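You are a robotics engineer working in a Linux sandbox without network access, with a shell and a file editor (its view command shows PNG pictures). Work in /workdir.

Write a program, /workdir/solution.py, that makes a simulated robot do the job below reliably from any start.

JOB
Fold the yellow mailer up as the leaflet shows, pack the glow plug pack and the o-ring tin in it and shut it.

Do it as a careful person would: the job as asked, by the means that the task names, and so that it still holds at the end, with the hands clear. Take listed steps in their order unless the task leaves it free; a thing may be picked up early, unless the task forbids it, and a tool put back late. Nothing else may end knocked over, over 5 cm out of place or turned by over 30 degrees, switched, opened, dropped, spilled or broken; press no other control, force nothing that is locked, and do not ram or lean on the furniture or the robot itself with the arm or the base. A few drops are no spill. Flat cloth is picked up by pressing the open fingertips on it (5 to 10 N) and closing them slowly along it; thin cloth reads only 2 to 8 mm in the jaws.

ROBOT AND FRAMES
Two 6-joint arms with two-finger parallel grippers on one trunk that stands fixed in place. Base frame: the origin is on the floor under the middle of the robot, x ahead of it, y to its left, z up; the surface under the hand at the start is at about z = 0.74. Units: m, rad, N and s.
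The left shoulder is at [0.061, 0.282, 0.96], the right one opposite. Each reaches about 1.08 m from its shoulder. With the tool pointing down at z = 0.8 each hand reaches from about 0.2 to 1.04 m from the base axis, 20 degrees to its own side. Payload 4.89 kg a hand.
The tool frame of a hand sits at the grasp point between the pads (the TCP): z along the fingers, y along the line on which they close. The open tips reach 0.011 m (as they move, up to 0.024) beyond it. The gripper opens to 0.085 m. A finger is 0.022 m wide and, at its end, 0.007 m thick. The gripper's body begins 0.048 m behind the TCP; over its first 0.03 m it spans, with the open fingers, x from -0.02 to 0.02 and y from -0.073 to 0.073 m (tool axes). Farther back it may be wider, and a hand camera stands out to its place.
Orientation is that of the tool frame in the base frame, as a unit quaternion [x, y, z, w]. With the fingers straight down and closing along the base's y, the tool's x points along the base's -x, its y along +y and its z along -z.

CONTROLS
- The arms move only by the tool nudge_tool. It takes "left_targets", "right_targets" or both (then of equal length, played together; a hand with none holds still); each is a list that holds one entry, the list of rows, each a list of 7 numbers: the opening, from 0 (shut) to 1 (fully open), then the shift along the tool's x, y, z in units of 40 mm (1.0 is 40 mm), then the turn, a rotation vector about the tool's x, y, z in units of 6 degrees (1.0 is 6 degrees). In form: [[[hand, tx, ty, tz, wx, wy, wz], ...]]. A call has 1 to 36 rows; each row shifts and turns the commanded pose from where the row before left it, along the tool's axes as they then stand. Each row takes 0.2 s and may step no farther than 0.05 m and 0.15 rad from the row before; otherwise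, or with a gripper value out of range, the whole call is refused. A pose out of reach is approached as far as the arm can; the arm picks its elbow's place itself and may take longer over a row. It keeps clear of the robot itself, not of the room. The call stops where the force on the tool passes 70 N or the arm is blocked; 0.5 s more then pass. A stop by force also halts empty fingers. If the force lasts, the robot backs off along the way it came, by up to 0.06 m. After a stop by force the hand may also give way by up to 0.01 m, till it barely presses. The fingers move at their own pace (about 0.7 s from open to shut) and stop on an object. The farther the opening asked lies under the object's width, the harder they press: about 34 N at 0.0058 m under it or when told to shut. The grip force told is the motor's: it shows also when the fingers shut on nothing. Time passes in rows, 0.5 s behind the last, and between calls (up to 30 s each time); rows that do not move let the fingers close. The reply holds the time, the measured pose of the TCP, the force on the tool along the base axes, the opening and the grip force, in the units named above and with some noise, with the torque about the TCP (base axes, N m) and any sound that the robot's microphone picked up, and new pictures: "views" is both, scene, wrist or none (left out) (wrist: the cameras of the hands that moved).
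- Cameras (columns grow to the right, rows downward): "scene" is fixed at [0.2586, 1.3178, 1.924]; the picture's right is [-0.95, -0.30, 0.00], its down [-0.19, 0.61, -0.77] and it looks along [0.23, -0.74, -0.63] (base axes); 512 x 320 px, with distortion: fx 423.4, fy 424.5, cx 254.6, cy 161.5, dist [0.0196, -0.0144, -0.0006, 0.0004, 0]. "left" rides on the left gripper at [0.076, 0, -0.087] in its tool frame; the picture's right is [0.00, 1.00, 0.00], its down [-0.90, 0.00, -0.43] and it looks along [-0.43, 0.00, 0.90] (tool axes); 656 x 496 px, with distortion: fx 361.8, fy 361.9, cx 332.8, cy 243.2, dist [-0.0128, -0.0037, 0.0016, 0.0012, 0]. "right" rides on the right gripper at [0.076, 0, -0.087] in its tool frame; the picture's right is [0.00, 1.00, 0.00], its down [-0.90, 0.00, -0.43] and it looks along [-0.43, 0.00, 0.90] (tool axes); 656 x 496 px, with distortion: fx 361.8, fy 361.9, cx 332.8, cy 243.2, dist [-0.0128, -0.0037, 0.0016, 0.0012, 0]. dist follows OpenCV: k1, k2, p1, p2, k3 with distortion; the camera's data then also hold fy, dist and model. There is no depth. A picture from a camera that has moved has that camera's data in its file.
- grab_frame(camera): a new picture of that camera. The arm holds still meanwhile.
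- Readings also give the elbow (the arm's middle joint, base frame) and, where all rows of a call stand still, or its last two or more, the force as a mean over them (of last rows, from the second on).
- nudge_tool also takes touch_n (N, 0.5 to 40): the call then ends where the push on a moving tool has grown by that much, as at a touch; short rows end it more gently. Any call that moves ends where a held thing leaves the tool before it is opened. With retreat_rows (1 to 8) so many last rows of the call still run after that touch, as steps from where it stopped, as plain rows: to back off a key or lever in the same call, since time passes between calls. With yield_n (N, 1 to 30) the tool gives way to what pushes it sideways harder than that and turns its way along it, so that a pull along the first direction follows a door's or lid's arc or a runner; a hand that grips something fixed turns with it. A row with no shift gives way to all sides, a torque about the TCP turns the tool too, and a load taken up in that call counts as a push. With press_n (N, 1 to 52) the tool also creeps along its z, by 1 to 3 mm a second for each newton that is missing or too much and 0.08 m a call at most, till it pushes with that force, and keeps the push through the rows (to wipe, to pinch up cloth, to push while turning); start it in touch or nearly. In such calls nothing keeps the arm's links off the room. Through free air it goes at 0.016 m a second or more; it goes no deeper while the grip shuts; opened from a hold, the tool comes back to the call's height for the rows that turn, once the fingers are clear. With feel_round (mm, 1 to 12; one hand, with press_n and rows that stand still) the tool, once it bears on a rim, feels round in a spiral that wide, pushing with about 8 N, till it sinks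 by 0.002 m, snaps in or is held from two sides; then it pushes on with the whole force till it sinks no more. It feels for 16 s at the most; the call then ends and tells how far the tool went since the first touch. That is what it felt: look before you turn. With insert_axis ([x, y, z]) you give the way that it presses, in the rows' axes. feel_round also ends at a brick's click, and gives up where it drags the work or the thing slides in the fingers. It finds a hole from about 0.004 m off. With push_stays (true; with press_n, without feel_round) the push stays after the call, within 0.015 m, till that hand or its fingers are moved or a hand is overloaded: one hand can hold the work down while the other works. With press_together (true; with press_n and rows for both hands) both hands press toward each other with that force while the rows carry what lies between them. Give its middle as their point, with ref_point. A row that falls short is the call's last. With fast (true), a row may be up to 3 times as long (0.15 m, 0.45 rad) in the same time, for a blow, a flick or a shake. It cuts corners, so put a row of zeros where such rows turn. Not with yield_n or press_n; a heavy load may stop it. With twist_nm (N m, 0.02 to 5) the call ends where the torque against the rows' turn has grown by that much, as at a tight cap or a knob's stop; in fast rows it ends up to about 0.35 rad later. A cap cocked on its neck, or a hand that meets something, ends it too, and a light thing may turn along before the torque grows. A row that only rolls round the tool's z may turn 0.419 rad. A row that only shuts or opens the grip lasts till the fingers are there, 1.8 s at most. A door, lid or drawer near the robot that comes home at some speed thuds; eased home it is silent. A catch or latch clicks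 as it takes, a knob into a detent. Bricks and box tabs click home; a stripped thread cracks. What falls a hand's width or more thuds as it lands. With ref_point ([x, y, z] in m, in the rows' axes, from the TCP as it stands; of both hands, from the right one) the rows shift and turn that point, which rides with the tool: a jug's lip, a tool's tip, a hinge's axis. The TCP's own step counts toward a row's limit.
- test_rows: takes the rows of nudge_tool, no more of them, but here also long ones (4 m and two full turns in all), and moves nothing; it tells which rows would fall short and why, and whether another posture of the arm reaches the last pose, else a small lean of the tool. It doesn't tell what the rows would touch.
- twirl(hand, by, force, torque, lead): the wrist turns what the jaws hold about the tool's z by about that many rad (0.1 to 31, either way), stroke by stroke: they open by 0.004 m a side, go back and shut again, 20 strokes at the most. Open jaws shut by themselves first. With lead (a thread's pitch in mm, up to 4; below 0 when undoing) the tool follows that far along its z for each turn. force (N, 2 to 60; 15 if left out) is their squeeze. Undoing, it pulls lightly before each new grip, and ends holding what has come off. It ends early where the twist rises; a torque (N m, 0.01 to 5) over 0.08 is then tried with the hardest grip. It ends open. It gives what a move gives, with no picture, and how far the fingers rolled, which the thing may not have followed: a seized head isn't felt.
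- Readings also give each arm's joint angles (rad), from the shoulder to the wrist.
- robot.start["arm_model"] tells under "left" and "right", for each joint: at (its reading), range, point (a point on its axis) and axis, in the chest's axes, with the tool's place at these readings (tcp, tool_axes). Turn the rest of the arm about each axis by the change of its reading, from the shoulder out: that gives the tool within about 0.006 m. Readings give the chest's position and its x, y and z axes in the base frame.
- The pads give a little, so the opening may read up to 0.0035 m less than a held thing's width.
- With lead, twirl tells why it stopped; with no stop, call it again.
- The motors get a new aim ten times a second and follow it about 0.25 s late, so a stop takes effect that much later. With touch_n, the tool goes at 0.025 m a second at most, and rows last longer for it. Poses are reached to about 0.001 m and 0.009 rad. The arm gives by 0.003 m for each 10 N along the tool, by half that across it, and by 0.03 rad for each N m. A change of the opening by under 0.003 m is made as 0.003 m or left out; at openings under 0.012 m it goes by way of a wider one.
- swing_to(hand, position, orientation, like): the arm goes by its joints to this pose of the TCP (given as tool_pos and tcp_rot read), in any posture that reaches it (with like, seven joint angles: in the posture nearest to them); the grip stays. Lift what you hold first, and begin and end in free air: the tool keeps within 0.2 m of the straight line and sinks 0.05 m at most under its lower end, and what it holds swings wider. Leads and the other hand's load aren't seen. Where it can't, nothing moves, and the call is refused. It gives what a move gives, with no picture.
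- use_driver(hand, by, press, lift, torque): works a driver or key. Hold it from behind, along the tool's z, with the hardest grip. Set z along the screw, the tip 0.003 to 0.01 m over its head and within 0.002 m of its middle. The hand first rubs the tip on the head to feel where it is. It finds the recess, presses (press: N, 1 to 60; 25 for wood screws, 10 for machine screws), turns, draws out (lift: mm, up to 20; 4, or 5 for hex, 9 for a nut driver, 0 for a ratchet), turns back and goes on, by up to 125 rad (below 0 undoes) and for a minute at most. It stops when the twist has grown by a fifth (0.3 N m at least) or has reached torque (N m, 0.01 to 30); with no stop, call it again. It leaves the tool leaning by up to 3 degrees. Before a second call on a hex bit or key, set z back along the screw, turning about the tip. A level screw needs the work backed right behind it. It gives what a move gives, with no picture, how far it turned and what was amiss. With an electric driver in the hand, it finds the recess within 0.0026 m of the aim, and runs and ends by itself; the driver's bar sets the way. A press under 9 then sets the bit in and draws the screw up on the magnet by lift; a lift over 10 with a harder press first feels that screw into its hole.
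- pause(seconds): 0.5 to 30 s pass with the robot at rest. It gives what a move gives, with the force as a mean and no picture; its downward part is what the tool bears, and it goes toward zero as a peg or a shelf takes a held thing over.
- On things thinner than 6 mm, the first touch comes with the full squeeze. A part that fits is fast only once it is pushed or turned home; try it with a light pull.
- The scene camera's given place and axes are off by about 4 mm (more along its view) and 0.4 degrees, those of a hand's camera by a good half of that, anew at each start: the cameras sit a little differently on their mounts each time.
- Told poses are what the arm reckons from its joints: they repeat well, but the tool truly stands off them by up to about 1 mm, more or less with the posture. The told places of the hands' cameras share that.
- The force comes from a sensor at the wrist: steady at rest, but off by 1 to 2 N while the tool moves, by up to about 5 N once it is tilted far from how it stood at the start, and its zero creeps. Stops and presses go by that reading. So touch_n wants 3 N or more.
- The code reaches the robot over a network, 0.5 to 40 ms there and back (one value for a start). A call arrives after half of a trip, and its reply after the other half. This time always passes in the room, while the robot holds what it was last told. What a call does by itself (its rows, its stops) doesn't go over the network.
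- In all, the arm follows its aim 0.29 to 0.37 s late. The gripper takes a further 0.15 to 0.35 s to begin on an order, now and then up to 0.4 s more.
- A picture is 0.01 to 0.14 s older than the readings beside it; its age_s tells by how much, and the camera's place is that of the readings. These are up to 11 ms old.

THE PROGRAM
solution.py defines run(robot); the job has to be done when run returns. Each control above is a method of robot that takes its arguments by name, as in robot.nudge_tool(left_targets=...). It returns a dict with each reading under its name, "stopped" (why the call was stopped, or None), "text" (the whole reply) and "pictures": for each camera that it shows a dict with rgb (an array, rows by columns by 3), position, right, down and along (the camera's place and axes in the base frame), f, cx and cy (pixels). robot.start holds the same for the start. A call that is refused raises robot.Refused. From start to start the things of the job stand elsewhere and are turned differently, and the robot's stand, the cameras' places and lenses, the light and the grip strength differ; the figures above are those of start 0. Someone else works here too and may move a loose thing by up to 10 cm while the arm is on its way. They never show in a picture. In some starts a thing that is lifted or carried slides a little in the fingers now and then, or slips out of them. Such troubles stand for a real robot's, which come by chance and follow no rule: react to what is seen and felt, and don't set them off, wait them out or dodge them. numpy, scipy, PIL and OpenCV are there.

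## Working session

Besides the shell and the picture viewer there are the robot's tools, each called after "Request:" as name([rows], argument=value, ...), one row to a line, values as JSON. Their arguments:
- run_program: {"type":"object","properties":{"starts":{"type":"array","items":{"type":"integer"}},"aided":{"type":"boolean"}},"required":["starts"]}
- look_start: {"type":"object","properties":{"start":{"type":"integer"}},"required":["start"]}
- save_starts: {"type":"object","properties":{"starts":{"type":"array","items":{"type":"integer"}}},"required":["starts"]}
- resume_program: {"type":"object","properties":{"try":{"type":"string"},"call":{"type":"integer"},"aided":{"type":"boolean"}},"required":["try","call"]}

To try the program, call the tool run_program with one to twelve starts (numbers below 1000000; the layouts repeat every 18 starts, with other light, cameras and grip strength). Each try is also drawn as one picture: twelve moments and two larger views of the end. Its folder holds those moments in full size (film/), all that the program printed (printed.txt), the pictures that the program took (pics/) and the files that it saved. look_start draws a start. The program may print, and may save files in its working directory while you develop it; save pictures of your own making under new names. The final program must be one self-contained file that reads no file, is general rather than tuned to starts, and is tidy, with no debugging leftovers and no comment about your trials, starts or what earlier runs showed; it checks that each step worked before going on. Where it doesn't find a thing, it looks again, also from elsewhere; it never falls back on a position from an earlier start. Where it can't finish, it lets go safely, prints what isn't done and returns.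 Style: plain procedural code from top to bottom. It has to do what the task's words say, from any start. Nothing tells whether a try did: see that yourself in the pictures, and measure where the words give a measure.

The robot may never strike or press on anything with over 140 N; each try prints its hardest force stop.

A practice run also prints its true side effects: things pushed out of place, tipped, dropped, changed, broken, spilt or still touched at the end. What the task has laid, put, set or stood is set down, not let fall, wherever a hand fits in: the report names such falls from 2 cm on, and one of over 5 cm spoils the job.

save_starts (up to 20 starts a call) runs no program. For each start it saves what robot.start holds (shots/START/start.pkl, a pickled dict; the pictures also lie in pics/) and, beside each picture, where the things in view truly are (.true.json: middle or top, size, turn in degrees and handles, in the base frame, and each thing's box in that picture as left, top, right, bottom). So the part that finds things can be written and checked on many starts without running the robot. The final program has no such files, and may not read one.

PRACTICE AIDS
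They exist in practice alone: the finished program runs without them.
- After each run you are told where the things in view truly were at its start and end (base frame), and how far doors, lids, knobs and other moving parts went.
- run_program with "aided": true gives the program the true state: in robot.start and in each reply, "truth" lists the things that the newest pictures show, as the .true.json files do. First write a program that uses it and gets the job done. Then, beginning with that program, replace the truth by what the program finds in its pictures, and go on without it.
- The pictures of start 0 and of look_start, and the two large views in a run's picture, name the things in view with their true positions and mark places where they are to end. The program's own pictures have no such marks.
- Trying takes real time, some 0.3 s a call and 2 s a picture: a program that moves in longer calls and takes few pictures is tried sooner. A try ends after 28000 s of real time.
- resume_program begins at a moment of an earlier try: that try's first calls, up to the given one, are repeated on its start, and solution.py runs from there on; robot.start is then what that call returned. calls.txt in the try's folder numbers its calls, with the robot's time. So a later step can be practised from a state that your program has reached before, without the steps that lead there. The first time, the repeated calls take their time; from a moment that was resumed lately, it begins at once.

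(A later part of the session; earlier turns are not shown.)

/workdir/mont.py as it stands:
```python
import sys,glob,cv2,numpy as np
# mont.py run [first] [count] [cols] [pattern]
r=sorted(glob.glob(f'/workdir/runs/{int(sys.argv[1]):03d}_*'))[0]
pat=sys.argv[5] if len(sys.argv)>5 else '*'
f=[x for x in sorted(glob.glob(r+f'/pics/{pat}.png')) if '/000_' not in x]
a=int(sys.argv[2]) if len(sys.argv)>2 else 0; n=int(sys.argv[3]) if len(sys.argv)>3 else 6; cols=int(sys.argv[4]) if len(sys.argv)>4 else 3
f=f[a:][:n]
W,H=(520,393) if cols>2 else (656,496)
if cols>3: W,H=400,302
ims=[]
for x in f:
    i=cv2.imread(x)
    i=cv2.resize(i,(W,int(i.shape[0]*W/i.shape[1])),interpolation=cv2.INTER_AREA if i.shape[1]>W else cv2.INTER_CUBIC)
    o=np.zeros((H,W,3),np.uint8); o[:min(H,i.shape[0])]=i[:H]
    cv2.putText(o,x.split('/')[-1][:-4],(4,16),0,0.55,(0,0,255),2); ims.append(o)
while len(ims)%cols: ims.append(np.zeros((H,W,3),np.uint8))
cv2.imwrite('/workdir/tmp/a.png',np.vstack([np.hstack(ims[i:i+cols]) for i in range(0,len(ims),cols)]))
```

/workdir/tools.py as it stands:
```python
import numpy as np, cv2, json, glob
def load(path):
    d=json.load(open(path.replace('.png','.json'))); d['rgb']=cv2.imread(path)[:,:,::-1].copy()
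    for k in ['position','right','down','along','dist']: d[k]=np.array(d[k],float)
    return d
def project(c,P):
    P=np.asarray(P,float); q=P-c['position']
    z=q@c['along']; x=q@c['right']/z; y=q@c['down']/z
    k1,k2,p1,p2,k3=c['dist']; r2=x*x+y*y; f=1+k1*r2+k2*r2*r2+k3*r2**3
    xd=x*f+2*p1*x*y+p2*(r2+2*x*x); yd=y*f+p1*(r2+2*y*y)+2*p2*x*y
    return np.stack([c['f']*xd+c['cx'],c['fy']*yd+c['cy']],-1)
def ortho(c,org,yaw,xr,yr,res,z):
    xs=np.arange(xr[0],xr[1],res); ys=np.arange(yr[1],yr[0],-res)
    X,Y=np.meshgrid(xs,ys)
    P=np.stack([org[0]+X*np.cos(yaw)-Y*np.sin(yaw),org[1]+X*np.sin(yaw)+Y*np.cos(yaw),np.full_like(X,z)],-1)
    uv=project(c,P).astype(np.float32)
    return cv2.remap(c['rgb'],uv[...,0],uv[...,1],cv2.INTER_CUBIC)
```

Request:
resume_program(try="025_start16", call=180, aided=true)

```text
start 16: the program ran to its end; ended at 425 s after 34 calls; force stops 0; side effects: none; picture: runs/027_start16/film.png
truly, at the start (base frame, m): yellow mailer middle [0.612, 0.0, 0.741], turned -89.0 degrees; glow plug pack middle [0.701, 0.25, 0.748], turned -83.0 degrees; yellow mailer inside top [0.616, 0.0, 0.743], turned -89.0 degrees; o-ring tin middle [0.539, -0.286, 0.748], turned -61.0 degrees; yellow mailer left inner wall middle [0.608, 0.178, 0.741], turned to -0.0 degrees (shut 90.0, open 0.0); yellow mailer left wall top middle [0.609, 0.146, 0.741], turned to -0.0 degrees (shut 90.0, open 0.0); yellow mailer left front ear middle [0.531, 0.101, 0.741], turned to -0.0 degrees (shut 90.0, open 0.0); yellow mailer right inner wall middle [0.616, -0.178, 0.741], turned to -0.0 degrees (shut 90.0, open 0.0); yellow mailer left outer wall middle [0.61, 0.113, 0.741], turned to -0.0 degrees (shut 90.0, open 0.0); yellow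 mailer right wall top middle [0.616, -0.146, 0.741], turned to -0.0 degrees (shut 90.0, open 0.0); yellow mailer right back ear middle [0.694, -0.101, 0.741], turned to 0.0 degrees (shut 90.0, open 0.0); yellow mailer right outer wall middle [0.615, -0.113, 0.741], turned to -0.0 degrees (shut 90.0, open 0.0); yellow mailer left back ear middle [0.69, 0.104, 0.741], turned to 0.0 degrees (shut 90.0, open 0.0); yellow mailer front wall middle [0.532, -0.002, 0.741], turned to 0.0 degrees (shut 90.0, open 0.0); yellow mailer right lid wing middle [0.775, -0.09, 0.741], turned to 0.0 degrees (shut 90.0, open 0.0); yellow mailer right front ear middle [0.535, -0.104, 0.741], turned to -0.0 degrees (shut 90.0, open 0.0)
truly, at the end (base frame, m): yellow mailer middle [0.576, 0.017, 0.741], turned -85.0 degrees; glow plug pack middle [0.701, 0.25, 0.748], turned -83.0 degrees; yellow mailer inside top [0.58, 0.017, 0.743], turned -85.0 degrees; yellow mailer right wall top middle [0.584, -0.063, 0.8], turned to 94.0 degrees (shut 90.0, open 0.0); yellow mailer right lid wing middle [0.584, -0.055, 0.777], turned to 88.9 degrees (shut 90.0, open 0.0); yellow mailer right outer wall middle [0.584, -0.067, 0.771], turned to 89.5 degrees (shut 90.0, open 0.0); yellow mailer right inner wall middle [0.583, -0.06, 0.771], turned to 85.3 degrees (shut 90.0, open 0.0); yellow mailer lid middle [0.577, 0.017, 0.798], turned to 91.3 degrees (shut 90.0, open 0.0); yellow mailer right front ear middle [0.554, -0.066, 0.77], turned to 89.4 degrees (shut 90.0, open 0.0); yellow mailer right back ear middle [0.612, -0.061, 0.769], turned to 89.5 degrees (shut 90.0, open 0.0); yellow mailer front wall middle [0.525, 0.012, 0.771], turned to 89.3 degrees (shut 90.0, open 0.0); yellow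 mailer tuck flap middle [0.528, 0.012, 0.77], turned to 88.2 degrees (shut 90.0, open 0.0); yellow mailer left wall top middle [0.569, 0.096, 0.801], turned to 86.0 degrees (shut 90.0, open 0.0); yellow mailer left lid wing middle [0.571, 0.089, 0.777], turned to 89.0 degrees (shut 90.0, open 0.0); yellow mailer left front ear middle [0.54, 0.094, 0.77], turned to 89.4 degrees (shut 90.0, open 0.0); yellow mailer left inner wall middle [0.57, 0.093, 0.772], turned to 93.2 degrees (shut 90.0, open 0.0)
truly, parts that move: yellow mailer left inner wall turns from 90 (shut) to 0 (open) degrees: -0 at the start, -0 to 109.3 on the way, 93.2 at the end; yellow mailer left wall top turns from 90 (shut) to 0 (open) degrees: -0 at the start, -0 to 90.7 on the way, 86 at the end; yellow mailer left front ear turns from 90 (shut) to 0 (open) degrees: -0 at the start, -8.7 to 147.8 on the way, 89.4 at the end; yellow mailer right inner wall turns from 90 (shut) to 0 (open) degrees: -0 at the start, -0 to 102.4 on the way, 85.3 at the end; yellow mailer left outer wall turns from 90 (shut) to 0 (open) degrees: -0 at the start, -0 to 90.4 on the way, 89.5 at the end; yellow mailer right wall top turns from 90 (shut) to 0 (open) degrees: -0 at the start, -0 to 99.2 on the way, 94 at the end; yellow mailer right back ear turns from 90 (shut) to 0 (open) degrees: 0 at the start, -3.4 to 142 on the way, 89.5 at the end; yellow mailer right outer wall turns from 90 (shut) to 0 (open) degrees: -0 at the start, -0 to 90.3 on the way, 89.5 at the end
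[4] held r:[ 73 -10  67] F[-2.1 -4.3 19.9] bw=90 fw=89 llw=87 lwt=86 rbe=89 rfe=89 riw=85 rlw=87 row=90 rwt=94 |d[0. 0.] -0 t0
   stopped: stopped in row 20 (left hand): the arm was blocked (forearm on something outside); the commanded pose is now the measured one
[6] bent l:[  0  39 162] F[-1.2  0.1 -3.6] r:[72 -9 68] F[-0.2  1.1 -0.2] bw=90 fw=90 llw=87 lwt=86 lid=4 rbe=90 rfe=90 riw=85 rlw=87 row=90 rwt=94 tf=84 |d[-0.5  8. ] -0 t1
   stopped: stopped in row 2 (left hand): the arm was blocked (forearm on something outside); the commanded pose is now the measured one
[11] rest bw=91 fw=90 llw=87 lwt=86 lid=7 rbe=90 rfe=89 riw=85 rlw=87 row=90 rwt=94 tf=58 |d[-10.3  -5.4] 2 t3
[14] flap l:[  0  34 141] F[-2.6 -0.2  3.7] r:[82 -7 68] F[-1.4  0.1 -0.8] bw=91 fw=90 llw=87 lwt=86 lid=4 rbe=89 rfe=89 riw=85 rlw=87 row=90 rwt=94 tf=87 |d[-0.2 -2. ] -0 t0
[15] flap l:[  0  36 136] F[-2.3  0.   2.6] r:[82 -7 68] F[-1.2  0.4 -0.8] bw=91 fw=90 llw=87 lwt=86 lid=2 rbe=89 rfe=89 riw=85 rlw=87 row=90 rwt=94 tf=113 |d[-0.1 -1. ] -0 t2
[18] lid l:[  0  -5 114] F[ 0.5 -0.   3.2] r:[82 -7 68] F[-1.5  0.2 -1.1] bw=91 fw=90 llw=87 lwt=86 lid=31 rbe=90 rfe=89 riw=85 rlw=87 row=90 rwt=94 tf=116 |d[-0.2 -2. ] -0 t0
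[19] lid l:[ -1 -24  78] F[ 0.  -0.8  1.7] r:[82 -7 68] F[-1.3  0.1 -1.3] fw=90 lfe=89 llw=88 lwt=86 lid=64 rbe=90 rfe=89 riw=85 rlw=88 row=90 rwt=94 tf=111 bw~=92 |d[-0.8  2.1] -0 t0
[22] lid l:[  0 -39  74] F[0.3 0.7 2.5] r:[82 -7 68] F[-1.4  0.3 -1. ] fw=89 lfe=89 llw=88 lwt=86 lid=69 rbe=90 rfe=89 riw=85 rlw=88 row=90 rwt=94 tf=104 bw~=92 |d[0. 0.] -0 t0
[23] lid l:[  0 -44  57] F[-0.7 -0.5  2.5] r:[82 -7 68] F[-1.3  0.1 -1. ] fw=89 lfe=89 llw=89 lwt=86 lid=89 rbe=90 rfe=89 riw=85 rlw=89 row=90 rwt=94 tf=91 bw~=90 |d[-0.2 -2. ] -0 t0
[27] lid l:[  0 -44  54] F[-0.5 -0.3  2.1] r:[82 -7 68] F[-1.3  0.2 -1.3] fw=89 lfe=89 liw=93 llw=89 lwt=86 lid=91 rbe=90 rfe=89 riw=85 rlw=89 row=90 rwt=94 tf=88 bw~=90 |d[-0.2 -2. ] -0 t0
[28] free l:[  0 -44 113] F[-0.  -0.4 -0.4] r:[82 -7 68] F[-1.4  0.2 -0.6] bw=91 fw=89 lfe=89 llw=89 lwt=86 lid=91 rbe=90 rfe=89 riw=85 rlw=89 row=90 rwt=94 tf=88 |d[-0.2 -2. ] -0 t0
[34] free fw=89 lfe=89 liw=93 llw=89 lwt=86 lid=91 rbe=90 rfe=89 riw=85 rlw=89 row=90 rwt=94 tf=88 bw~=90 |d[-0.2 -2. ] -0 t0
```

View /workdir/runs/027_start16/film.png

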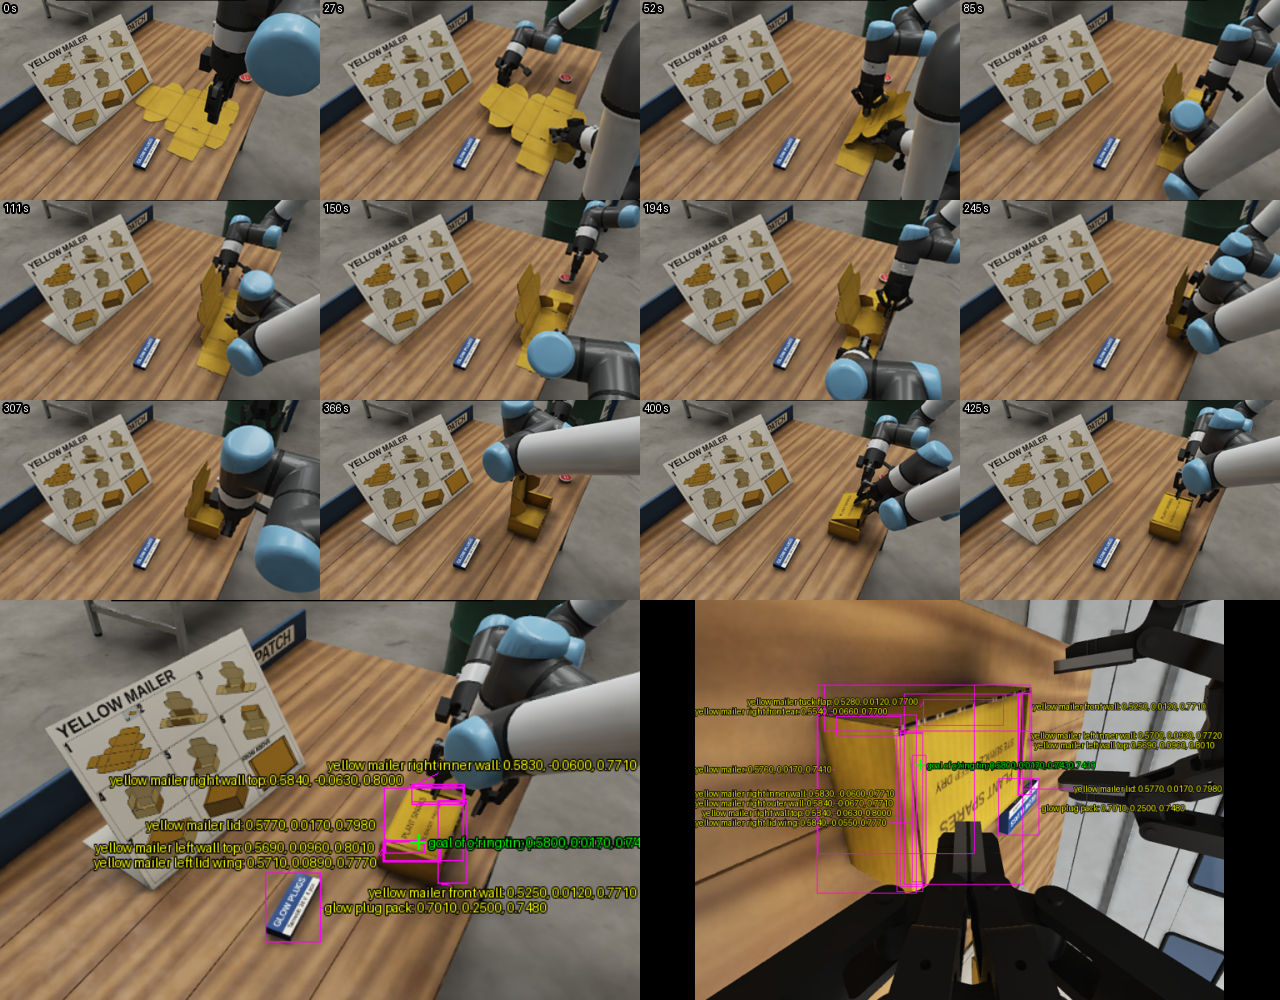

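```bash
cd /workdir && ls runs/027_start16/pics && python mont.py 27 0 9 3
```

```text
217_scene.json
217_scene.png
223_scene.json
223_scene.png
228_scene.json
228_scene.png
232_scene.json
232_scene.png
233_right.json
233_right.png
236_scene.json
236_scene.png
237_right.json
237_right.png
240_scene.json
240_scene.png
241_right.json
241_right.png
245_scene.json
245_scene.png
246_right.json
246_right.png
249_scene.json
249_scene.png
250_right.json
250_right.png
```

View /workdir/tmp/a.png

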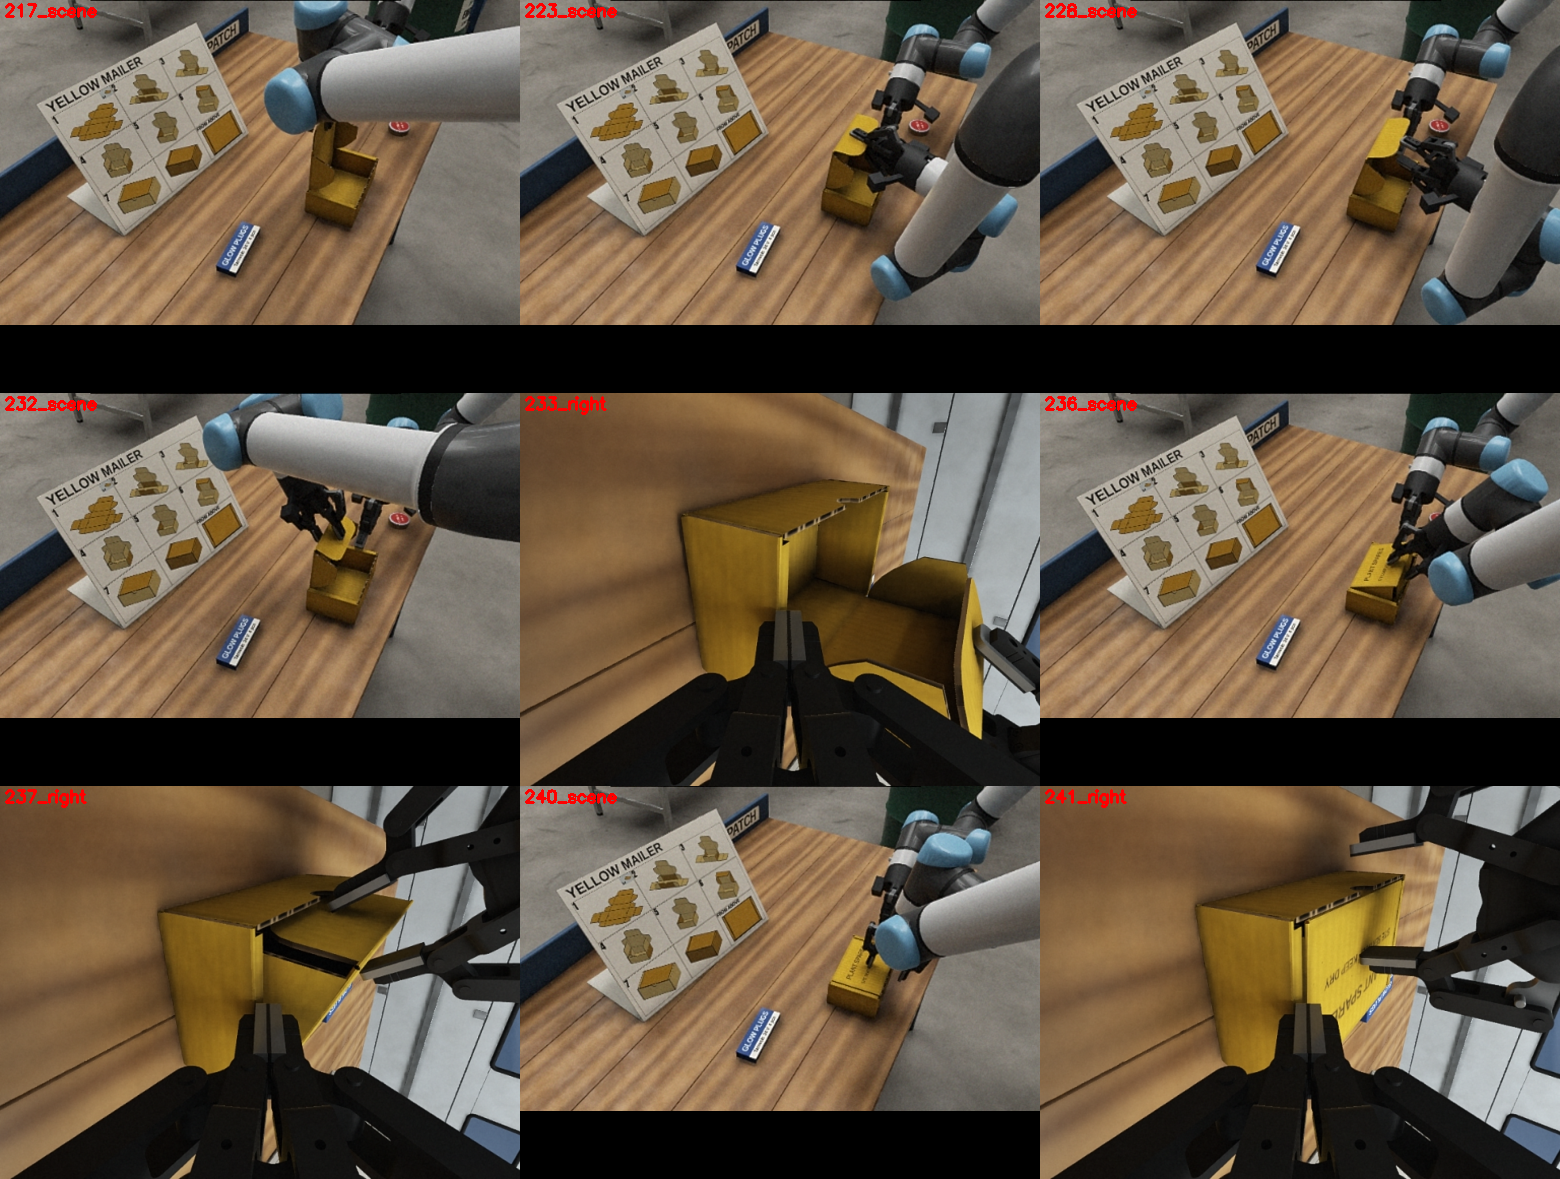

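```bash
cd /workdir && python - <<'EOF'
import pickle,json,numpy as np
st=pickle.load(open('shots/16/start.pkl','rb'))
print(st.keys())
print(json.dumps(st['arm_model']['left'])[:1500])
print({k:(v if k!='rgb' else v.shape) for k,v in st['pictures']['left'].items()})
for s in range(18):
    T={}
    for c in ('scene','left','right'):
        for t in json.load(open(f'shots/{s}/pics/000_{c}.true.json'))['things']: T[t['name']]=t
    st=pickle.load(open(f'shots/{s}/start.pkl','rb'))
    f=lambda n:(np.round(np.array(T[n]['centre'][:2])*1000).astype(int).tolist(),int(T[n]['yaw']),T[n]['size']) if n in T else None
    print(s,f('yellow mailer'),f('glow plug pack'),f('o-ring tin'),np.round(st['left_tool_pos'],2),np.round(st['right_tool_pos'],2),[n for n in T if 'mailer' not in n and n not in('glow plug pack','o-ring tin')])
EOF
```

```text
dict_keys(['stopped', 'text', 'clock', 'left_tool_pos', 'left_tcp_rot', 'left_contact_force', 'left_wrist_torque', 'left_width', 'left_gripper_force', 'left_joint angles', 'left_elbow', 'right_tool_pos', 'right_tcp_rot', 'right_contact_force', 'right_wrist_torque', 'right_width', 'right_gripper_force', 'right_joint angles', 'right_elbow', 'chest position', 'chest axes', 'pictures', 'arm_model'])
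{"at": [0.06615, -0.08063, 0.0, 1.87221, 1.79158, 1.57027, 0.06632], "range": [[-2.96706, 2.96706], [-1.65806, 1.95477], [0.0, 0.0], [0.03491, 2.86234], [-1.15192, 4.76475], [-2.96706, 2.96706], [-3.05433, 3.05433]], "point": [[0.06, 0.42, 0.0], [0.0509, 0.2823, 0.0], [0.0509, 0.2823, 0.0], [0.0254, 0.4153, 0.4236], [0.407, 0.39, 0.3378], [0.3986, 0.2633, 0.3378], [0.4984, 0.2566, 0.2378]], "axis": [[0.0, 0.0, -1.0], [0.0661, 0.9978, 0.0], [0.0, 0.0, 0.0], [0.0661, 0.9978, 0.0], [-0.0661, -0.9978, 0.0], [0.9978, -0.0661, 0.0002], [-0.0001, 0.0006, 1.0]], "slides": [false, false, false, false, false, false, false], "tcp": [0.4985, 0.2565, 0.0958], "tool_axes": [[-1.0, -0.0003, -0.0001], [-0.0003, 1.0, -0.0006], [0.0001, -0.0006, -1.0]]}
{'position': array([0.4233, 0.2558, 1.1417]), 'right': array([-4.e-04,  1.e+00,  1.e-03]), 'down': array([ 9.032e-01, -1.000e-04,  4.291e-01]), 'along': array([ 0.4291,  0.001 , -0.9032]), 'f': 361.8, 'cx': 332.8, 'cy': 243.2, 'fy': 361.9, 'dist': array([-0.0128, -0.0037,  0.0016,  0.0012,  0.    ]), 'model': 'radial', 'age_s': 0.026, 'rgb': (496, 656, 3)}
0 ([666, 14], -103, [0.166, 0.103, 0.003]) ([641, 407], -94, [0.118, 0.042, 0.017]) ([667, -318], 173, [0.054, 0.054, 0.017]) [0.67 0.29 1.01] [ 0.61 -0.29  0.99] []
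1 ([625, 3], -66, [0.166, 0.103, 0.003]) ([643, 298], -25, [0.118, 0.042, 0.017]) ([738, -268], 80, [0.054, 0.054, 0.017]) [0.59 0.31 1.03] [ 0.4  -0.61  1.01] []
2 ([774, -42], -28, [0.166, 0.103, 0.003]) ([842, 278], 177, [0.118, 0.042, 0.017]) ([583, -308], -119, [0.054, 0.054, 0.017]) [0.57 0.27 1.04] [ 0.6  -0.28  0.98] []
3 ([633, -120], -104, [0.166, 0.103, 0.003]) ([718, 223], 102, [0.118, 0.042, 0.017]) ([532, -498], -88, [0.054, 0.054, 0.017]) [0.54 0.16 1.  ] [ 0.52 -0.32  1.05] []
4 ([610, 107], -71, [0.166, 0.103, 0.003]) ([666, 419], -97, [0.118, 0.042, 0.017]) ([603, -162], 78, [0.054, 0.054, 0.017]) [0.53 0.31 0.98] [ 0.68 -0.16  0.99] ['leaflet']
5 ([752, -23], -56, [0.166, 0.103, 0.003]) ([845, 436], 34, [0.118, 0.042, 0.017]) ([734, -261], 47, [0.054, 0.054, 0.017]) [0.65 0.31 1.04] [ 0.53 -0.18  1.01] []
6 ([767, -21], 172, [0.166, 0.103, 0.003]) ([697, 412], -169, [0.118, 0.042, 0.017]) ([779, -341], 34, [0.054, 0.054, 0.017]) [0.58 0.23 1.03] [ 0.64 -0.31  1.04] []
7 ([611, 102], -101, [0.166, 0.103, 0.003]) ([716, 431], -72, [0.118, 0.042, 0.017]) ([728, -199], 113, [0.054, 0.054, 0.017]) [0.65 0.33 1.08] [ 0.59 -0.13  1.01] []
8 ([603, -120], -95, [0.166, 0.103, 0.003]) ([822, 186], -43, [0.118, 0.042, 0.017]) ([730, -315], -41, [0.054, 0.054, 0.017]) [0.41 0.57 1.08] [ 0.63 -0.44  1.03] []
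9 ([696, -153], -13, [0.166, 0.103, 0.003]) ([553, 292], 155, [0.118, 0.042, 0.017]) ([779, -377], 47, [0.054, 0.054, 0.017]) [0.63 0.17 1.04] [ 0.66 -0.36  0.97] []
10 ([808, -43], -175, [0.166, 0.103, 0.003]) ([744, 255], -31, [0.118, 0.042, 0.017]) ([823, -404], -94, [0.054, 0.054, 0.017]) [0.52 0.22 1.06] [ 0.4  -0.64  0.98] []
11 ([614, 56], -108, [0.166, 0.103, 0.003]) ([672, 321], 4, [0.118, 0.042, 0.017]) ([578, -255], 176, [0.054, 0.054, 0.017]) [0.7  0.34 1.01] [ 0.62 -0.22  1.  ] []
12 ([615, 136], -170, [0.166, 0.103, 0.003]) ([583, 387], -159, [0.118, 0.042, 0.017]) ([730, -175], -130, [0.054, 0.054, 0.017]) [0.59 0.32 1.05] [ 0.63 -0.18  1.05] []
13 ([689, 16], 78, [0.166, 0.103, 0.003]) ([737, 244], 162, [0.118, 0.042, 0.017]) ([652, -337], 94, [0.054, 0.054, 0.017]) [0.58 0.26 1.01] [ 0.67 -0.34  0.98] []
14 ([748, 13], 119, [0.166, 0.103, 0.003]) ([623, 302], -10, [0.118, 0.042, 0.017]) ([782, -321], -117, [0.054, 0.054, 0.017]) [0.53 0.17 1.07] [ 0.51 -0.22  1.08] []
15 ([759, 137], 86, [0.166, 0.103, 0.003]) ([665, 439], 56, [0.118, 0.042, 0.017]) ([697, -168], 117, [0.054, 0.054, 0.017]) [0.5  0.36 1.08] [ 0.55 -0.09  1.08] []
16 ([612, 0], -89, [0.166, 0.103, 0.003]) ([701, 250], -83, [0.118, 0.042, 0.017]) ([539, -286], -61, [0.054, 0.054, 0.017]) [0.5  0.26 1.06] [ 0.7  -0.35  1.05] []
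17 ([659, -109], 70, [0.166, 0.103, 0.003]) ([712, 124], -15, [0.118, 0.042, 0.017]) ([657, -434], 169, [0.054, 0.054, 0.017]) [0.56 0.07 1.08] [ 0.53 -0.32  1.07] []
```

```bash
cd /workdir && for r in 019 022 023 024; do echo "== $r"; sed -n '/^def run/,$p' runs/${r}_start16/solution.py; cat runs/${r}_start16/printed.txt | cut -c1-170; head -1 runs/${r}_start16/calls.txt; done; python - <<'EOF'
import pickle,json,numpy as np
for s in range(18):
    st=pickle.load(open(f'/workdir/shots/{s}/start.pkl','rb'))
    print(s,np.round(st['left_tcp_rot'],2),np.round(st['right_tcp_rot'],2),np.round(st['chest position'],3),end=' | ')
print([t for t in json.load(open('/workdir/shots/4/pics/000_right.true.json'))['things']+json.load(open('/workdir/shots/4/pics/000_left.true.json'))['things']+json.load(open('/workdir/shots/4/pics/000_scene.true.json'))['things'] if t['name']=='leaflet'])
EOF
```

```text
== 019
def run(robot):
    begin(robot); true_frame()
    for _ in range(4):
        if np.hypot(S['org'][0] - 508, S['org'][1]) < 4 and abs(S['yaw'] + 90) < 1.5: break
        drag((508, 0), -90, -90)
        true_frame()
    back_wall()
    front_wall()
    for side in (1, -1):
        snap('scene'); true_frame()
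        if side < 0: go('left', [-200, -50, 110, 0, -40, 0, 0])
        grip_front(side)
        true_frame()
        ear(side, 1)
        ear(side, -1)
        snap('scene')
        release_front(side)
[10] rocked l:[-30 -94 -13] F[ 0.1 -0.1  1.8] fw=-2 |d[-0. -8.] -0 t27
[23] crease 142.0 7.0 r:[ 3 20 37] F[0.4 4.2 5.8] bw=136 lbe=-3 lid=-6 rbe=-3 |d[-1. -1.] 1 t0
[26] back r:[218 131 119] F[ 0.2 -0.  -0.3] bw=78 |d[-1. -1.] 1 t0
[40] crease 147.0 6.2 r:[ 18 -22  33] F[ 0.2 -4.   4.5] bw=78 fw=139 lfe=-9 rfe=-9 |d[0.1 4. ] 2 t0
[45] front bw=77 fw=82 |d[0.1 3. ] 3 t0
[50] gripped 2.9 l:[-42 -52  23] F[ 0.8 -0.1  5.1] bw=75 fw=90 |d[-1.   0.1] 0 t0
[53] ear r:[51 20 22] F[-0.4 -0.7 -0.4] bw=73 fw=90 rbe=141 |d[0. 0.] 0 t0
[55]   rest bw=72 fw=90 rbe=82 |d[0. 0.] 0 t0
[58] ear r:[ 51 -19  21] F[-0.3  1.  -1.2] bw=72 fw=90 rbe=82 rfe=148 |d[0. 0.] -1 t0
[60]   rest bw=72 fw=90 rbe=82 rfe=86 |d[0. 0.] 0 t0
[70] gripped 2.9 r:[ 41 -51  22] F[ 0.6 -1.   4.2] bw=72 fw=90 rbe=82 rfe=86 |d[ 1.  -0.1] 1 t0
[73] ear l:[-52  19  22] F[-2.5  1.  -0.3] bw=74 fw=90 lbe=140 rbe=82 rfe=86 |d[0. 0.] -1 t0
[75]   rest bw=73 fw=90 lbe=81 rbe=82 rfe=86 lid~=-2 |d[0. 0.] 0 t0
[78] ear l:[-53 -20  22] F[-2.7  2.3 -0.3] bw=73 fw=90 lbe=81 lfe=147 rbe=82 rfe=86 lid~=-2 |d[0. 0.] 0 t0
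[80]   rest bw=73 fw=90 lbe=81 lfe=86 rbe=82 rfe=86 |d[0. 0.] 0 t0
1 3.2 s nudge_tool
== 022
def run(robot):
    begin(robot); snap('scene'); true_frame()
    S['gap'].update(left=0, right=45)
    go('right', [90, -40, 120, 0, 0, -5, 34])
    grip_back_ear(-1, 73)
    side_wall(-1)
    snap('scene')
[7] gripped 2.9 r:[80 28 19] F[ 1.8 -2.8  9.4] bw=88 fw=82 rbe=89 rfe=86 |d[-1.9  1.1] -1 t0
[9] rocked r:[81 28 19] F[ 0.4 -3.   9.8] bw=88 fw=82 rbe=89 rfe=86 row=7 |d[-0.9  2.1] -2 t7
[11] under l:[-195    0   11] F[-2.5  1.2 -0.6] bw=88 fw=82 liw=5 low=11 lwt=6 rbe=89 rfe=86 |d[-1.9  2.1] -2 t0
[12] up l:[-95   8 101] F[-1.   0.3 -0.2] r:[79 29 18] F[ 0.6 -0.3  9.6] bw=88 lbe=89 lfe=88 liw=6 low=85 lwt=7 rbe=89 rfe=86 lid~=-2 |d[-1.9  2.1] -2 t0
[13] over l:[-75  11  77] F[ 0.1 -0.   1.7] r:[79 29 18] F[ 0.5 -0.4  9. ] bw=89 lbe=90 lfe=90 liw=12 low=90 lwt=63 rbe=90 rfe=86 |d[-1.   0.1] 0 t0
[16] down l:[-66   3  46] F[ 0.3 -0.2  1.9] r:[79 29 18] F[ 0.3 -0.4  8.4] bw=89 fw=83 lfe=90 liw=31 low=90 lwt=88 rbe=90 rfe=86 |d[-1.   0.1] 0 t0
[17] in l:[-72   3  18] F[-2.2 -0.3 -0.5] r:[79 29 18] F[ 0.8 -0.4  8.6] bw=89 fw=84 lfe=90 liw=68 low=90 lwt=91 rbe=90 rfe=86 |d[-0.9  1.1] 0 t0
[20] pinch 22.3 l:[-75   3  18] F[-0.7  0.5 -0.2] bw=89 fw=84 lfe=89 liw=75 low=89 lwt=89 rbe=90 rfe=86 |d[-0.9  1.1] 0 t0
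[21] pinch 15.8 l:[-78   3  18] F[-0.1  0.6 -0.3] bw=89 fw=83 lfe=89 liw=97 low=89 lwt=75 rbe=90 rfe=86 |d[-0.9  1.1] 0 t0
   stopped: stopped in row 3 (left hand): the held thing left the tool; the commanded pose is now the measured one
[22] pinch 11.2 l:[-80   3  18] F[-1.1 -0.4  0.3] bw=89 fw=83 lfe=89 liw=103 low=90 lwt=76 rbe=90 rfe=86 |d[0.1 1. ] 0 t0
[23] pinch 9.7 l:[-81   3  18] F[-0.  -0.3 -0.1] bw=89 fw=83 lfe=90 liw=104 low=90 lwt=77 rbe=90 rfe=86 |d[-0.9  1.1] 0 t0
[24] pull 9.7 l:[-81   3  18] F[-1.6 -2.1 12.1] bw=89 fw=83 lfe=90 liw=104 low=90 lwt=77 rbe=90 rfe=86 |d[-0.9  1.1] -1 t0
[27] free bw=89 fw=83 lfe=89 liw=102 low=90 lwt=77 rbe=89 rfe=86 |d[-1.8  3.1] -2 t0
1 3.2 s nudge_tool
== 023
def run(robot):
    begin(robot); snap('scene'); true_frame()
    S['gap'].update(left=15, right=0)
    jaws = lambda inner, outer, z: mirror(-1, [(inner + outer) / 2, 3, z, 0, 0, -13, outer - inner])
    for inner in (74, 77):
        go('left', *[jaws(inner, 85, 18)] * 4, step=2)
        print(S['st']['text'][:130].replace('\n', '/'), '...', S['st']['text'][-260:].replace('\n', '/'))
    go('left', *[jaws(60, 100, 18)] * 4, jaws(60, 100, 80), jaws(80, 80, 80), jaws(80, 80, 80), jaws(80, 80, 80))
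    show('free')
    for z in (66, 64, 62, 60, 58):
        go('left', jaws(80, 80, z), jaws(80, 80, z)); show(f'z{z}', 'left')
    go('left', jaws(80, 80, 100)); show('up')
clock: 230.3/left_tool_pos: [0.5064, 0.0807, 0.7824]/left_tcp_rot: [-0.032, 0.993, -0.002, 0.112]/left_contact_force: [0.1, -3.3,  ... .55, 0.0, 2.084, 2.939, 1.689, 0.36
clock: 231.7/left_tool_pos: [0.5067, 0.0822, 0.7821]/left_tcp_rot: [-0.031, 0.993, -0.001, 0.112]/left_contact_force: [0.6, -3.2,  ... .55, 0.0, 2.084, 2.939, 1.688, 0.36
[4] free bw=89 fw=83 lfe=89 liw=105 low=90 lwt=74 rbe=90 rfe=86 |d[0. 0.] -1 t0
[5] z66 l:[-80   3  66] F[ 0.4 -0.3  0.4] bw=89 fw=83 lfe=89 liw=104 low=90 lwt=76 rbe=90 rfe=86 |d[0. 0.] -1 t0
    heard click
    text: heard: click
[6] z64 l:[-80   3  65] F[0.8 0.4 2.8] bw=89 fw=85 lfe=89 liw=99 low=90 lwt=80 rbe=90 rfe=86 |d[0. 0.] -1 t0
[7] z62 l:[-80   3  65] F[-0.  -0.3  6.4] bw=89 fw=88 lfe=90 liw=99 low=90 lwt=80 rbe=90 rfe=86 |d[0. 0.] -1 t0
[8] z60 l:[-79   3  65] F[ 0.3 -1.1 10.3] bw=89 fw=88 lfe=90 liw=96 low=90 lwt=84 rbe=90 rfe=86 |d[0. 0.] -1 t0
[9] z58 l:[-79   3  64] F[ 0.2 -4.3 15.3] bw=89 fw=88 lfe=90 liw=91 low=90 lwt=88 rbe=90 rfe=86 |d[0. 0.] -1 t0
[10] up bw=89 fw=88 lfe=89 liw=91 low=90 lwt=88 rbe=90 rfe=86 |d[0. 0.] -1 t0
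1 3.2 s nudge_tool
== 024
def run(robot):
    begin(robot); snap('scene'); true_frame()
    S['gap'].update(left=0, right=0)
    grip_side(-1)
    let_go('right', 34)
    show('free')
    side_wall(1)
    let_go('left', 36)
    move({'left': [[-200, -50, 150, 0, 0, 0, 85]], 'right': [[200, -50, 150, 0, 0, 0, 85]]})
    snap('scene'); show('end')
[5] gripped 9.7 l:[-80   3  23] F[-3.6 -1.8  6.4] bw=89 fw=88 lfe=90 liw=92 low=90 lwt=88 rbe=90 rfe=86 |d[0. 0.] -0 t0
[8] free bw=89 fw=88 lfe=90 liw=92 low=90 lwt=88 rbe=82 rfe=86 |d[1.1 0.9] 1 t0
[12] under r:[195  -1   7] F[ 0.2  0.4 -0.9] bw=89 fw=88 lfe=90 liw=92 low=90 lwt=88 rbe=82 rfe=86 riw=5 row=10 rwt=5 |d[1.1 0.9] -0 t1
[14] over r:[75  3 72] F[-0.1 -0.6  0.9] fw=88 lfe=89 liw=92 low=90 lwt=88 rbe=90 rfe=90 riw=12 row=90 rwt=69 bw~=89 |d[1.1 0.9] -0 t0
[15] in r:[71  2 15] F[-1.8  1.1  2.9] bw=89 fw=88 lfe=90 liw=92 low=90 lwt=88 rbe=90 rfe=90 riw=59 row=90 rwt=99 |d[0.1 1. ] -0 t0
[16] pinch 9.7 r:[81  3 14] F[-0.   1.   0.7] bw=89 fw=89 lfe=90 liw=92 low=90 lwt=89 rbe=90 rfe=90 riw=102 row=90 rwt=78 lid~=-2 |d[1.1 0.9] -0 t0
    heard click
[17] pull 9.7 r:[81  2 11] F[ 0.8 -0.3  5.5] bw=89 fw=89 lfe=90 liw=92 low=90 lwt=89 rbe=90 rfe=90 riw=100 row=90 rwt=80 |d[1.1 0.9] -0 t0
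[18] pull 9.7 r:[81  3  7] F[ 0.3 -0.   5.3] bw=89 fw=89 lfe=90 liw=92 low=90 lwt=89 rbe=90 rfe=90 riw=100 row=90 rwt=81 |d[1.1 0.9] -0 t0
[19] pull 9.4 r:[81  2  5] F[ 0.5 -0.6 10.1] bw=89 fw=89 lfe=90 liw=92 low=90 lwt=89 rbe=90 rfe=90 riw=100 row=90 rwt=81 |d[1.1 0.9] -0 t0
[24] pressed r:[80  3 64] F[-0.1 -3.5 24.6] bw=89 fw=89 lfe=89 liw=92 low=90 lwt=89 rbe=90 rfe=90 riw=85 row=90 rwt=94 |d[1.1 0.9] -0 t0
[30] end lfe=89 liw=92 low=90 lwt=87 rbe=89 rfe=89 riw=85 row=90 rwt=94 bw~=89 |d[1.1 0.9] -0 t0
1 3.2 s nudge_tool
0 [0. 1. 0. 0.] [0. 1. 0. 0.] [ 0.   -0.    0.96] | 1 [0. 1. 0. 0.] [0. 1. 0. 0.] [-0.    0.    0.96] | 2 [0. 1. 0. 0.] [0. 1. 0. 0.] [0.   0.   0.96] | 3 [0. 1. 0. 0.] [ 0.  1.  0. -0.] [-0.   -0.    0.96] | 4 [0. 1. 0. 0.] [ 0.  1. -0.  0.] [0.   0.   0.96] | 5 [ 0.  1. -0.  0.] [0. 1. 0. 0.] [ 0.   -0.    0.96] | 6 [0. 1. 0. 0.] [0. 1. 0. 0.] [0.   0.   0.96] | 7 [0. 1. 0. 0.] [ 0.  1.  0. -0.] [-0.   -0.    0.96] | 8 [0. 1. 0. 0.] [0. 1. 0. 0.] [ 0.   -0.    0.96] | 9 [ 0.  1. -0.  0.] [0. 1. 0. 0.] [-0.   -0.    0.96] | 10 [-0.  1. -0.  0.] [-0.  1. -0.  0.] [ 0.   -0.    0.96] | 11 [0. 1. 0. 0.] [0. 1. 0. 0.] [ 0.   -0.    0.96] | 12 [0. 1. 0. 0.] [0. 1. 0. 0.] [-0.    0.    0.96] | 13 [0. 1. 0. 0.] [0. 1. 0. 0.] [ 0.   -0.    0.96] | 14 [-0.  1.  0. -0.] [0. 1. 0. 0.] [-0.   -0.    0.96] | 15 [0. 1. 0. 0.] [0. 1. 0. 0.] [-0.    0.    0.96] | 16 [0. 1. 0. 0.] [ 0.  1. -0.  0.] [-0.   -0.    0.96] | 17 [ 0.  1.  0. -0.] [0. 1. 0. 0.] [0.   0.   0.96] | [{'name': 'leaflet', 'centre': [0.946, -0.125, 0.873], 'size': [0.42, 0.193, 0.265], 'yaw': -105.0, 'tilt': 0, 'foot_top_z': [0.74, 1.005], 'box': [152, 269, 553, 505]}, {'name': 'leaflet', 'centre': [0.946, -0.125, 0.873], 'size': [0.42, 0.193, 0.265], 'yaw': -105.0, 'tilt': 0, 'foot_top_z': [0.74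, 1.005], 'box': [-5, 410, 184, 505]}, {'name': 'leaflet', 'centre': [0.946, -0.125, 0.873], 'size': [0.42, 0.193, 0.265], 'yaw': -105.0, 'tilt': 0, 'foot_top_z': [0.74, 1.005], 'box': [78, 34, 203, 173]}]
```

```bash
cd /workdir && cat > tmp/col.py <<'EOF'
import sys; sys.path.insert(0,'/workdir')
from tools import *
rows=[]
for s in range(18):
    T={}
    for c in ('scene','left','right'):
        for t in json.load(open(f'shots/{s}/pics/000_{c}.true.json'))['things']: T[t['name']]=t
    for cam in ('left','right'):
        c=load(f'shots/{s}/pics/000_{cam}.png'); im=cv2.GaussianBlur(c['rgb'],(0,0),1.2).astype(float)
        def samp(n,pts,z):
            t=T[n]; a=np.radians(t['yaw']); P=[[t['centre'][0]+x*np.cos(a)-y*np.sin(a),t['centre'][1]+x*np.sin(a)+y*np.cos(a),z] for x,y in pts]
            uv=project(c,np.array(P)); ok=(uv[:,0]>0)&(uv[:,0]<655)&(uv[:,1]>0)&(uv[:,1]<290)
            if not ok.any(): return None
            return np.median(im[uv[ok,1].astype(int),uv[ok,0].astype(int)],0)
        y=samp('yellow mailer',[(x,y) for x in(-.06,0,.06) for y in(-.09,0,.09,.18)],.743)
        t=samp('o-ring tin',[(.017*np.cos(a),.017*np.sin(a)) for a in range(7)],.757)
        p=[samp('glow plug pack',[(x,k) for x in np.linspace(-.05,.05,9)],.757) for k in(-.018,.018)]
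        px=im[:290].reshape(-1,3); w=px[(px[:,0]>1.15*px[:,1])&(px[:,1]>1.1*px[:,2])&(px[:,2]>.3*px[:,1])]
        f=lambda v:'      -        ' if v is None else '%3d %5.2f %5.2f'%(v.max(),np.log((v[0]+4)/(v[1]+4)),np.log((v[1]+4)/(v[2]+4)))
        print(s,cam[0],'wood',f(np.median(w,0)) if len(w) else '', '| y',f(y),'| tin',f(t),'| pack',f(p[0]),',',f(p[1]))
EOF
python tmp/col.py
```

```text
0 l wood 195  0.26  0.62 | y 235  0.17  0.97 | tin       -         | pack 204  0.00  0.04 , 114 -0.08 -0.36
0 r wood 174  0.28  0.50 | y 215  0.20  1.01 | tin 205  1.02  0.10 | pack       -         ,       -        
1 l wood 176  0.27  0.58 | y 218  0.16  0.97 | tin       -         | pack 233  0.02  0.04 , 142 -0.44 -0.54
1 r wood 169  0.28  0.43 | y       -         | tin       -         | pack       -         ,       -        
2 l wood 160  0.26  0.49 | y 211  0.16  0.98 | tin       -         | pack       -         ,       -        
2 r wood 147  0.35  0.49 | y 190  0.25  1.03 | tin 175  1.14  0.17 | pack       -         ,       -        
3 l wood 156  0.26  0.51 | y 198  0.17  0.96 | tin       -         | pack       -         ,       -        
3 r wood 165  0.25  0.58 | y 192  0.19  1.00 | tin 194  0.98  0.10 | pack       -         ,       -        
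4 l wood 139  0.18  0.38 | y 189  0.03  0.92 | tin       -         | pack 225 -0.12 -0.01 ,       -        
4 r wood 157  0.25  0.60 | y 182  0.18  1.00 | tin 163  1.15  0.12 | pack       -         ,       -        
5 l wood 156  0.25  0.50 | y 198  0.14  0.96 | tin       -         | pack 219  0.01  0.05 , 134 -0.71 -0.66
5 r wood 185  0.22  0.40 | y 232  0.13  0.92 | tin       -         | pack       -         ,       -        
6 l wood 144  0.24  0.48 | y 181  0.14  0.95 | tin       -         | pack 201  0.02  0.06 , 131 -0.52 -0.57
6 r wood 155  0.24  0.54 | y 190  0.18  1.01 | tin 182  0.73  0.06 | pack       -         ,       -        
7 l wood 191  0.27  0.70 | y 223  0.20  1.00 | tin       -         | pack 230  0.03  0.05 , 131 -0.40 -0.54
7 r wood 160  0.33  0.60 | y 187  0.27  1.07 | tin 182  1.08  0.13 | pack       -         ,       -        
8 l wood 173  0.21  0.34 | y       -         | tin       -         | pack       -         ,       -        
8 r wood 194  0.27  0.52 | y 226  0.20  1.02 | tin 216  1.22  0.13 | pack       -         ,       -        
9 l wood 184  0.29  0.60 | y 222  0.19  1.00 | tin       -         | pack 233  0.03  0.06 , 136 -0.44 -0.55
9 r wood 165  0.22  0.51 | y 186  0.17  0.97 | tin 181  0.99  0.06 | pack       -         ,       -        
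10 l wood 175  0.26  0.47 | y       -         | tin       -         | pack 193  0.02  0.01 ,       -        
10 r wood  45  0.13  0.15 | y       -         | tin       -         | pack       -         ,       -        
11 l wood 149  0.24  0.54 | y 189  0.14  1.02 | tin       -         | pack 222 -0.03  0.03 , 126 -0.50 -0.60
11 r wood 182  0.27  0.64 | y 206  0.22  1.04 | tin 191  1.13  0.15 | pack       -         ,       -        
12 l wood 170  0.26  0.64 | y 199  0.17  0.95 | tin       -         | pack 212  0.01  0.04 , 125 -0.58 -0.64
12 r wood 178  0.22  0.56 | y 199  0.17  1.05 | tin 197  1.00  0.10 | pack       -         ,       -        
13 l wood 164  0.27  0.66 | y 197  0.18  1.01 | tin       -         | pack 121  0.22  0.24 , 186 -0.08 -0.15
13 r wood 142  0.28  0.47 | y 171  0.20  1.03 | tin 157  1.17  0.11 | pack       -         ,       -        
14 l wood 171  0.26  0.59 | y 212  0.15  0.97 | tin       -         | pack 224  0.01  0.03 , 130 -0.44 -0.53
14 r wood 174  0.22  0.45 | y 206  0.15  0.96 | tin       -         | pack       -         ,       -        
15 l wood 175  0.22  0.49 | y 227  0.14  0.97 | tin       -         | pack 230  0.00  0.03 , 141 -0.59 -0.61
15 r wood 163  0.24  0.53 | y 181  0.17  0.98 | tin 189  0.97  0.04 | pack       -         ,       -        
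16 l wood 165  0.23  0.49 | y 211  0.14  0.95 | tin       -         | pack       -         ,       -        
16 r wood 161  0.23  0.46 | y 201  0.16  0.96 | tin       -         | pack       -         ,       -        
17 l wood 155  0.30  0.68 | y 194  0.20  1.04 | tin       -         | pack 203  0.03  0.05 , 112 -0.39 -0.53
17 r wood 169  0.23  0.66 | y 192  0.19  1.04 | tin 194  0.93  0.11 | pack       -         ,       -        
```

```bash
cd /workdir && cat > tmp/col2.py <<'EOF'
import sys; sys.path.insert(0,'/workdir')
from tools import *
out=[]
for p in ['shots/7/pics/000_left.png','shots/13/pics/000_right.png','runs/027_start16/pics/233_right.png']:
    c=load(p); im=cv2.GaussianBlur(c['rgb'].astype(np.float32),(0,0),0.8); L=np.log(im+4)
    v=L[...,0]-L[...,1]; u=L[...,1]-L[...,2]
    g=lambda x,a,b: cv2.applyColorMap(np.clip((x-a)/(b-a)*255,0,255).astype(np.uint8),cv2.COLORMAP_TURBO)
    out.append(np.hstack([c['rgb'][...,::-1],g(u-2*v,-.4,.9),g(u,0,1.3)]))
cv2.imwrite('tmp/a.png',cv2.resize(np.vstack(out),None,fx=.75,fy=.75,interpolation=cv2.INTER_AREA))
EOF
python tmp/col2.py
```

```text
(no output)
```

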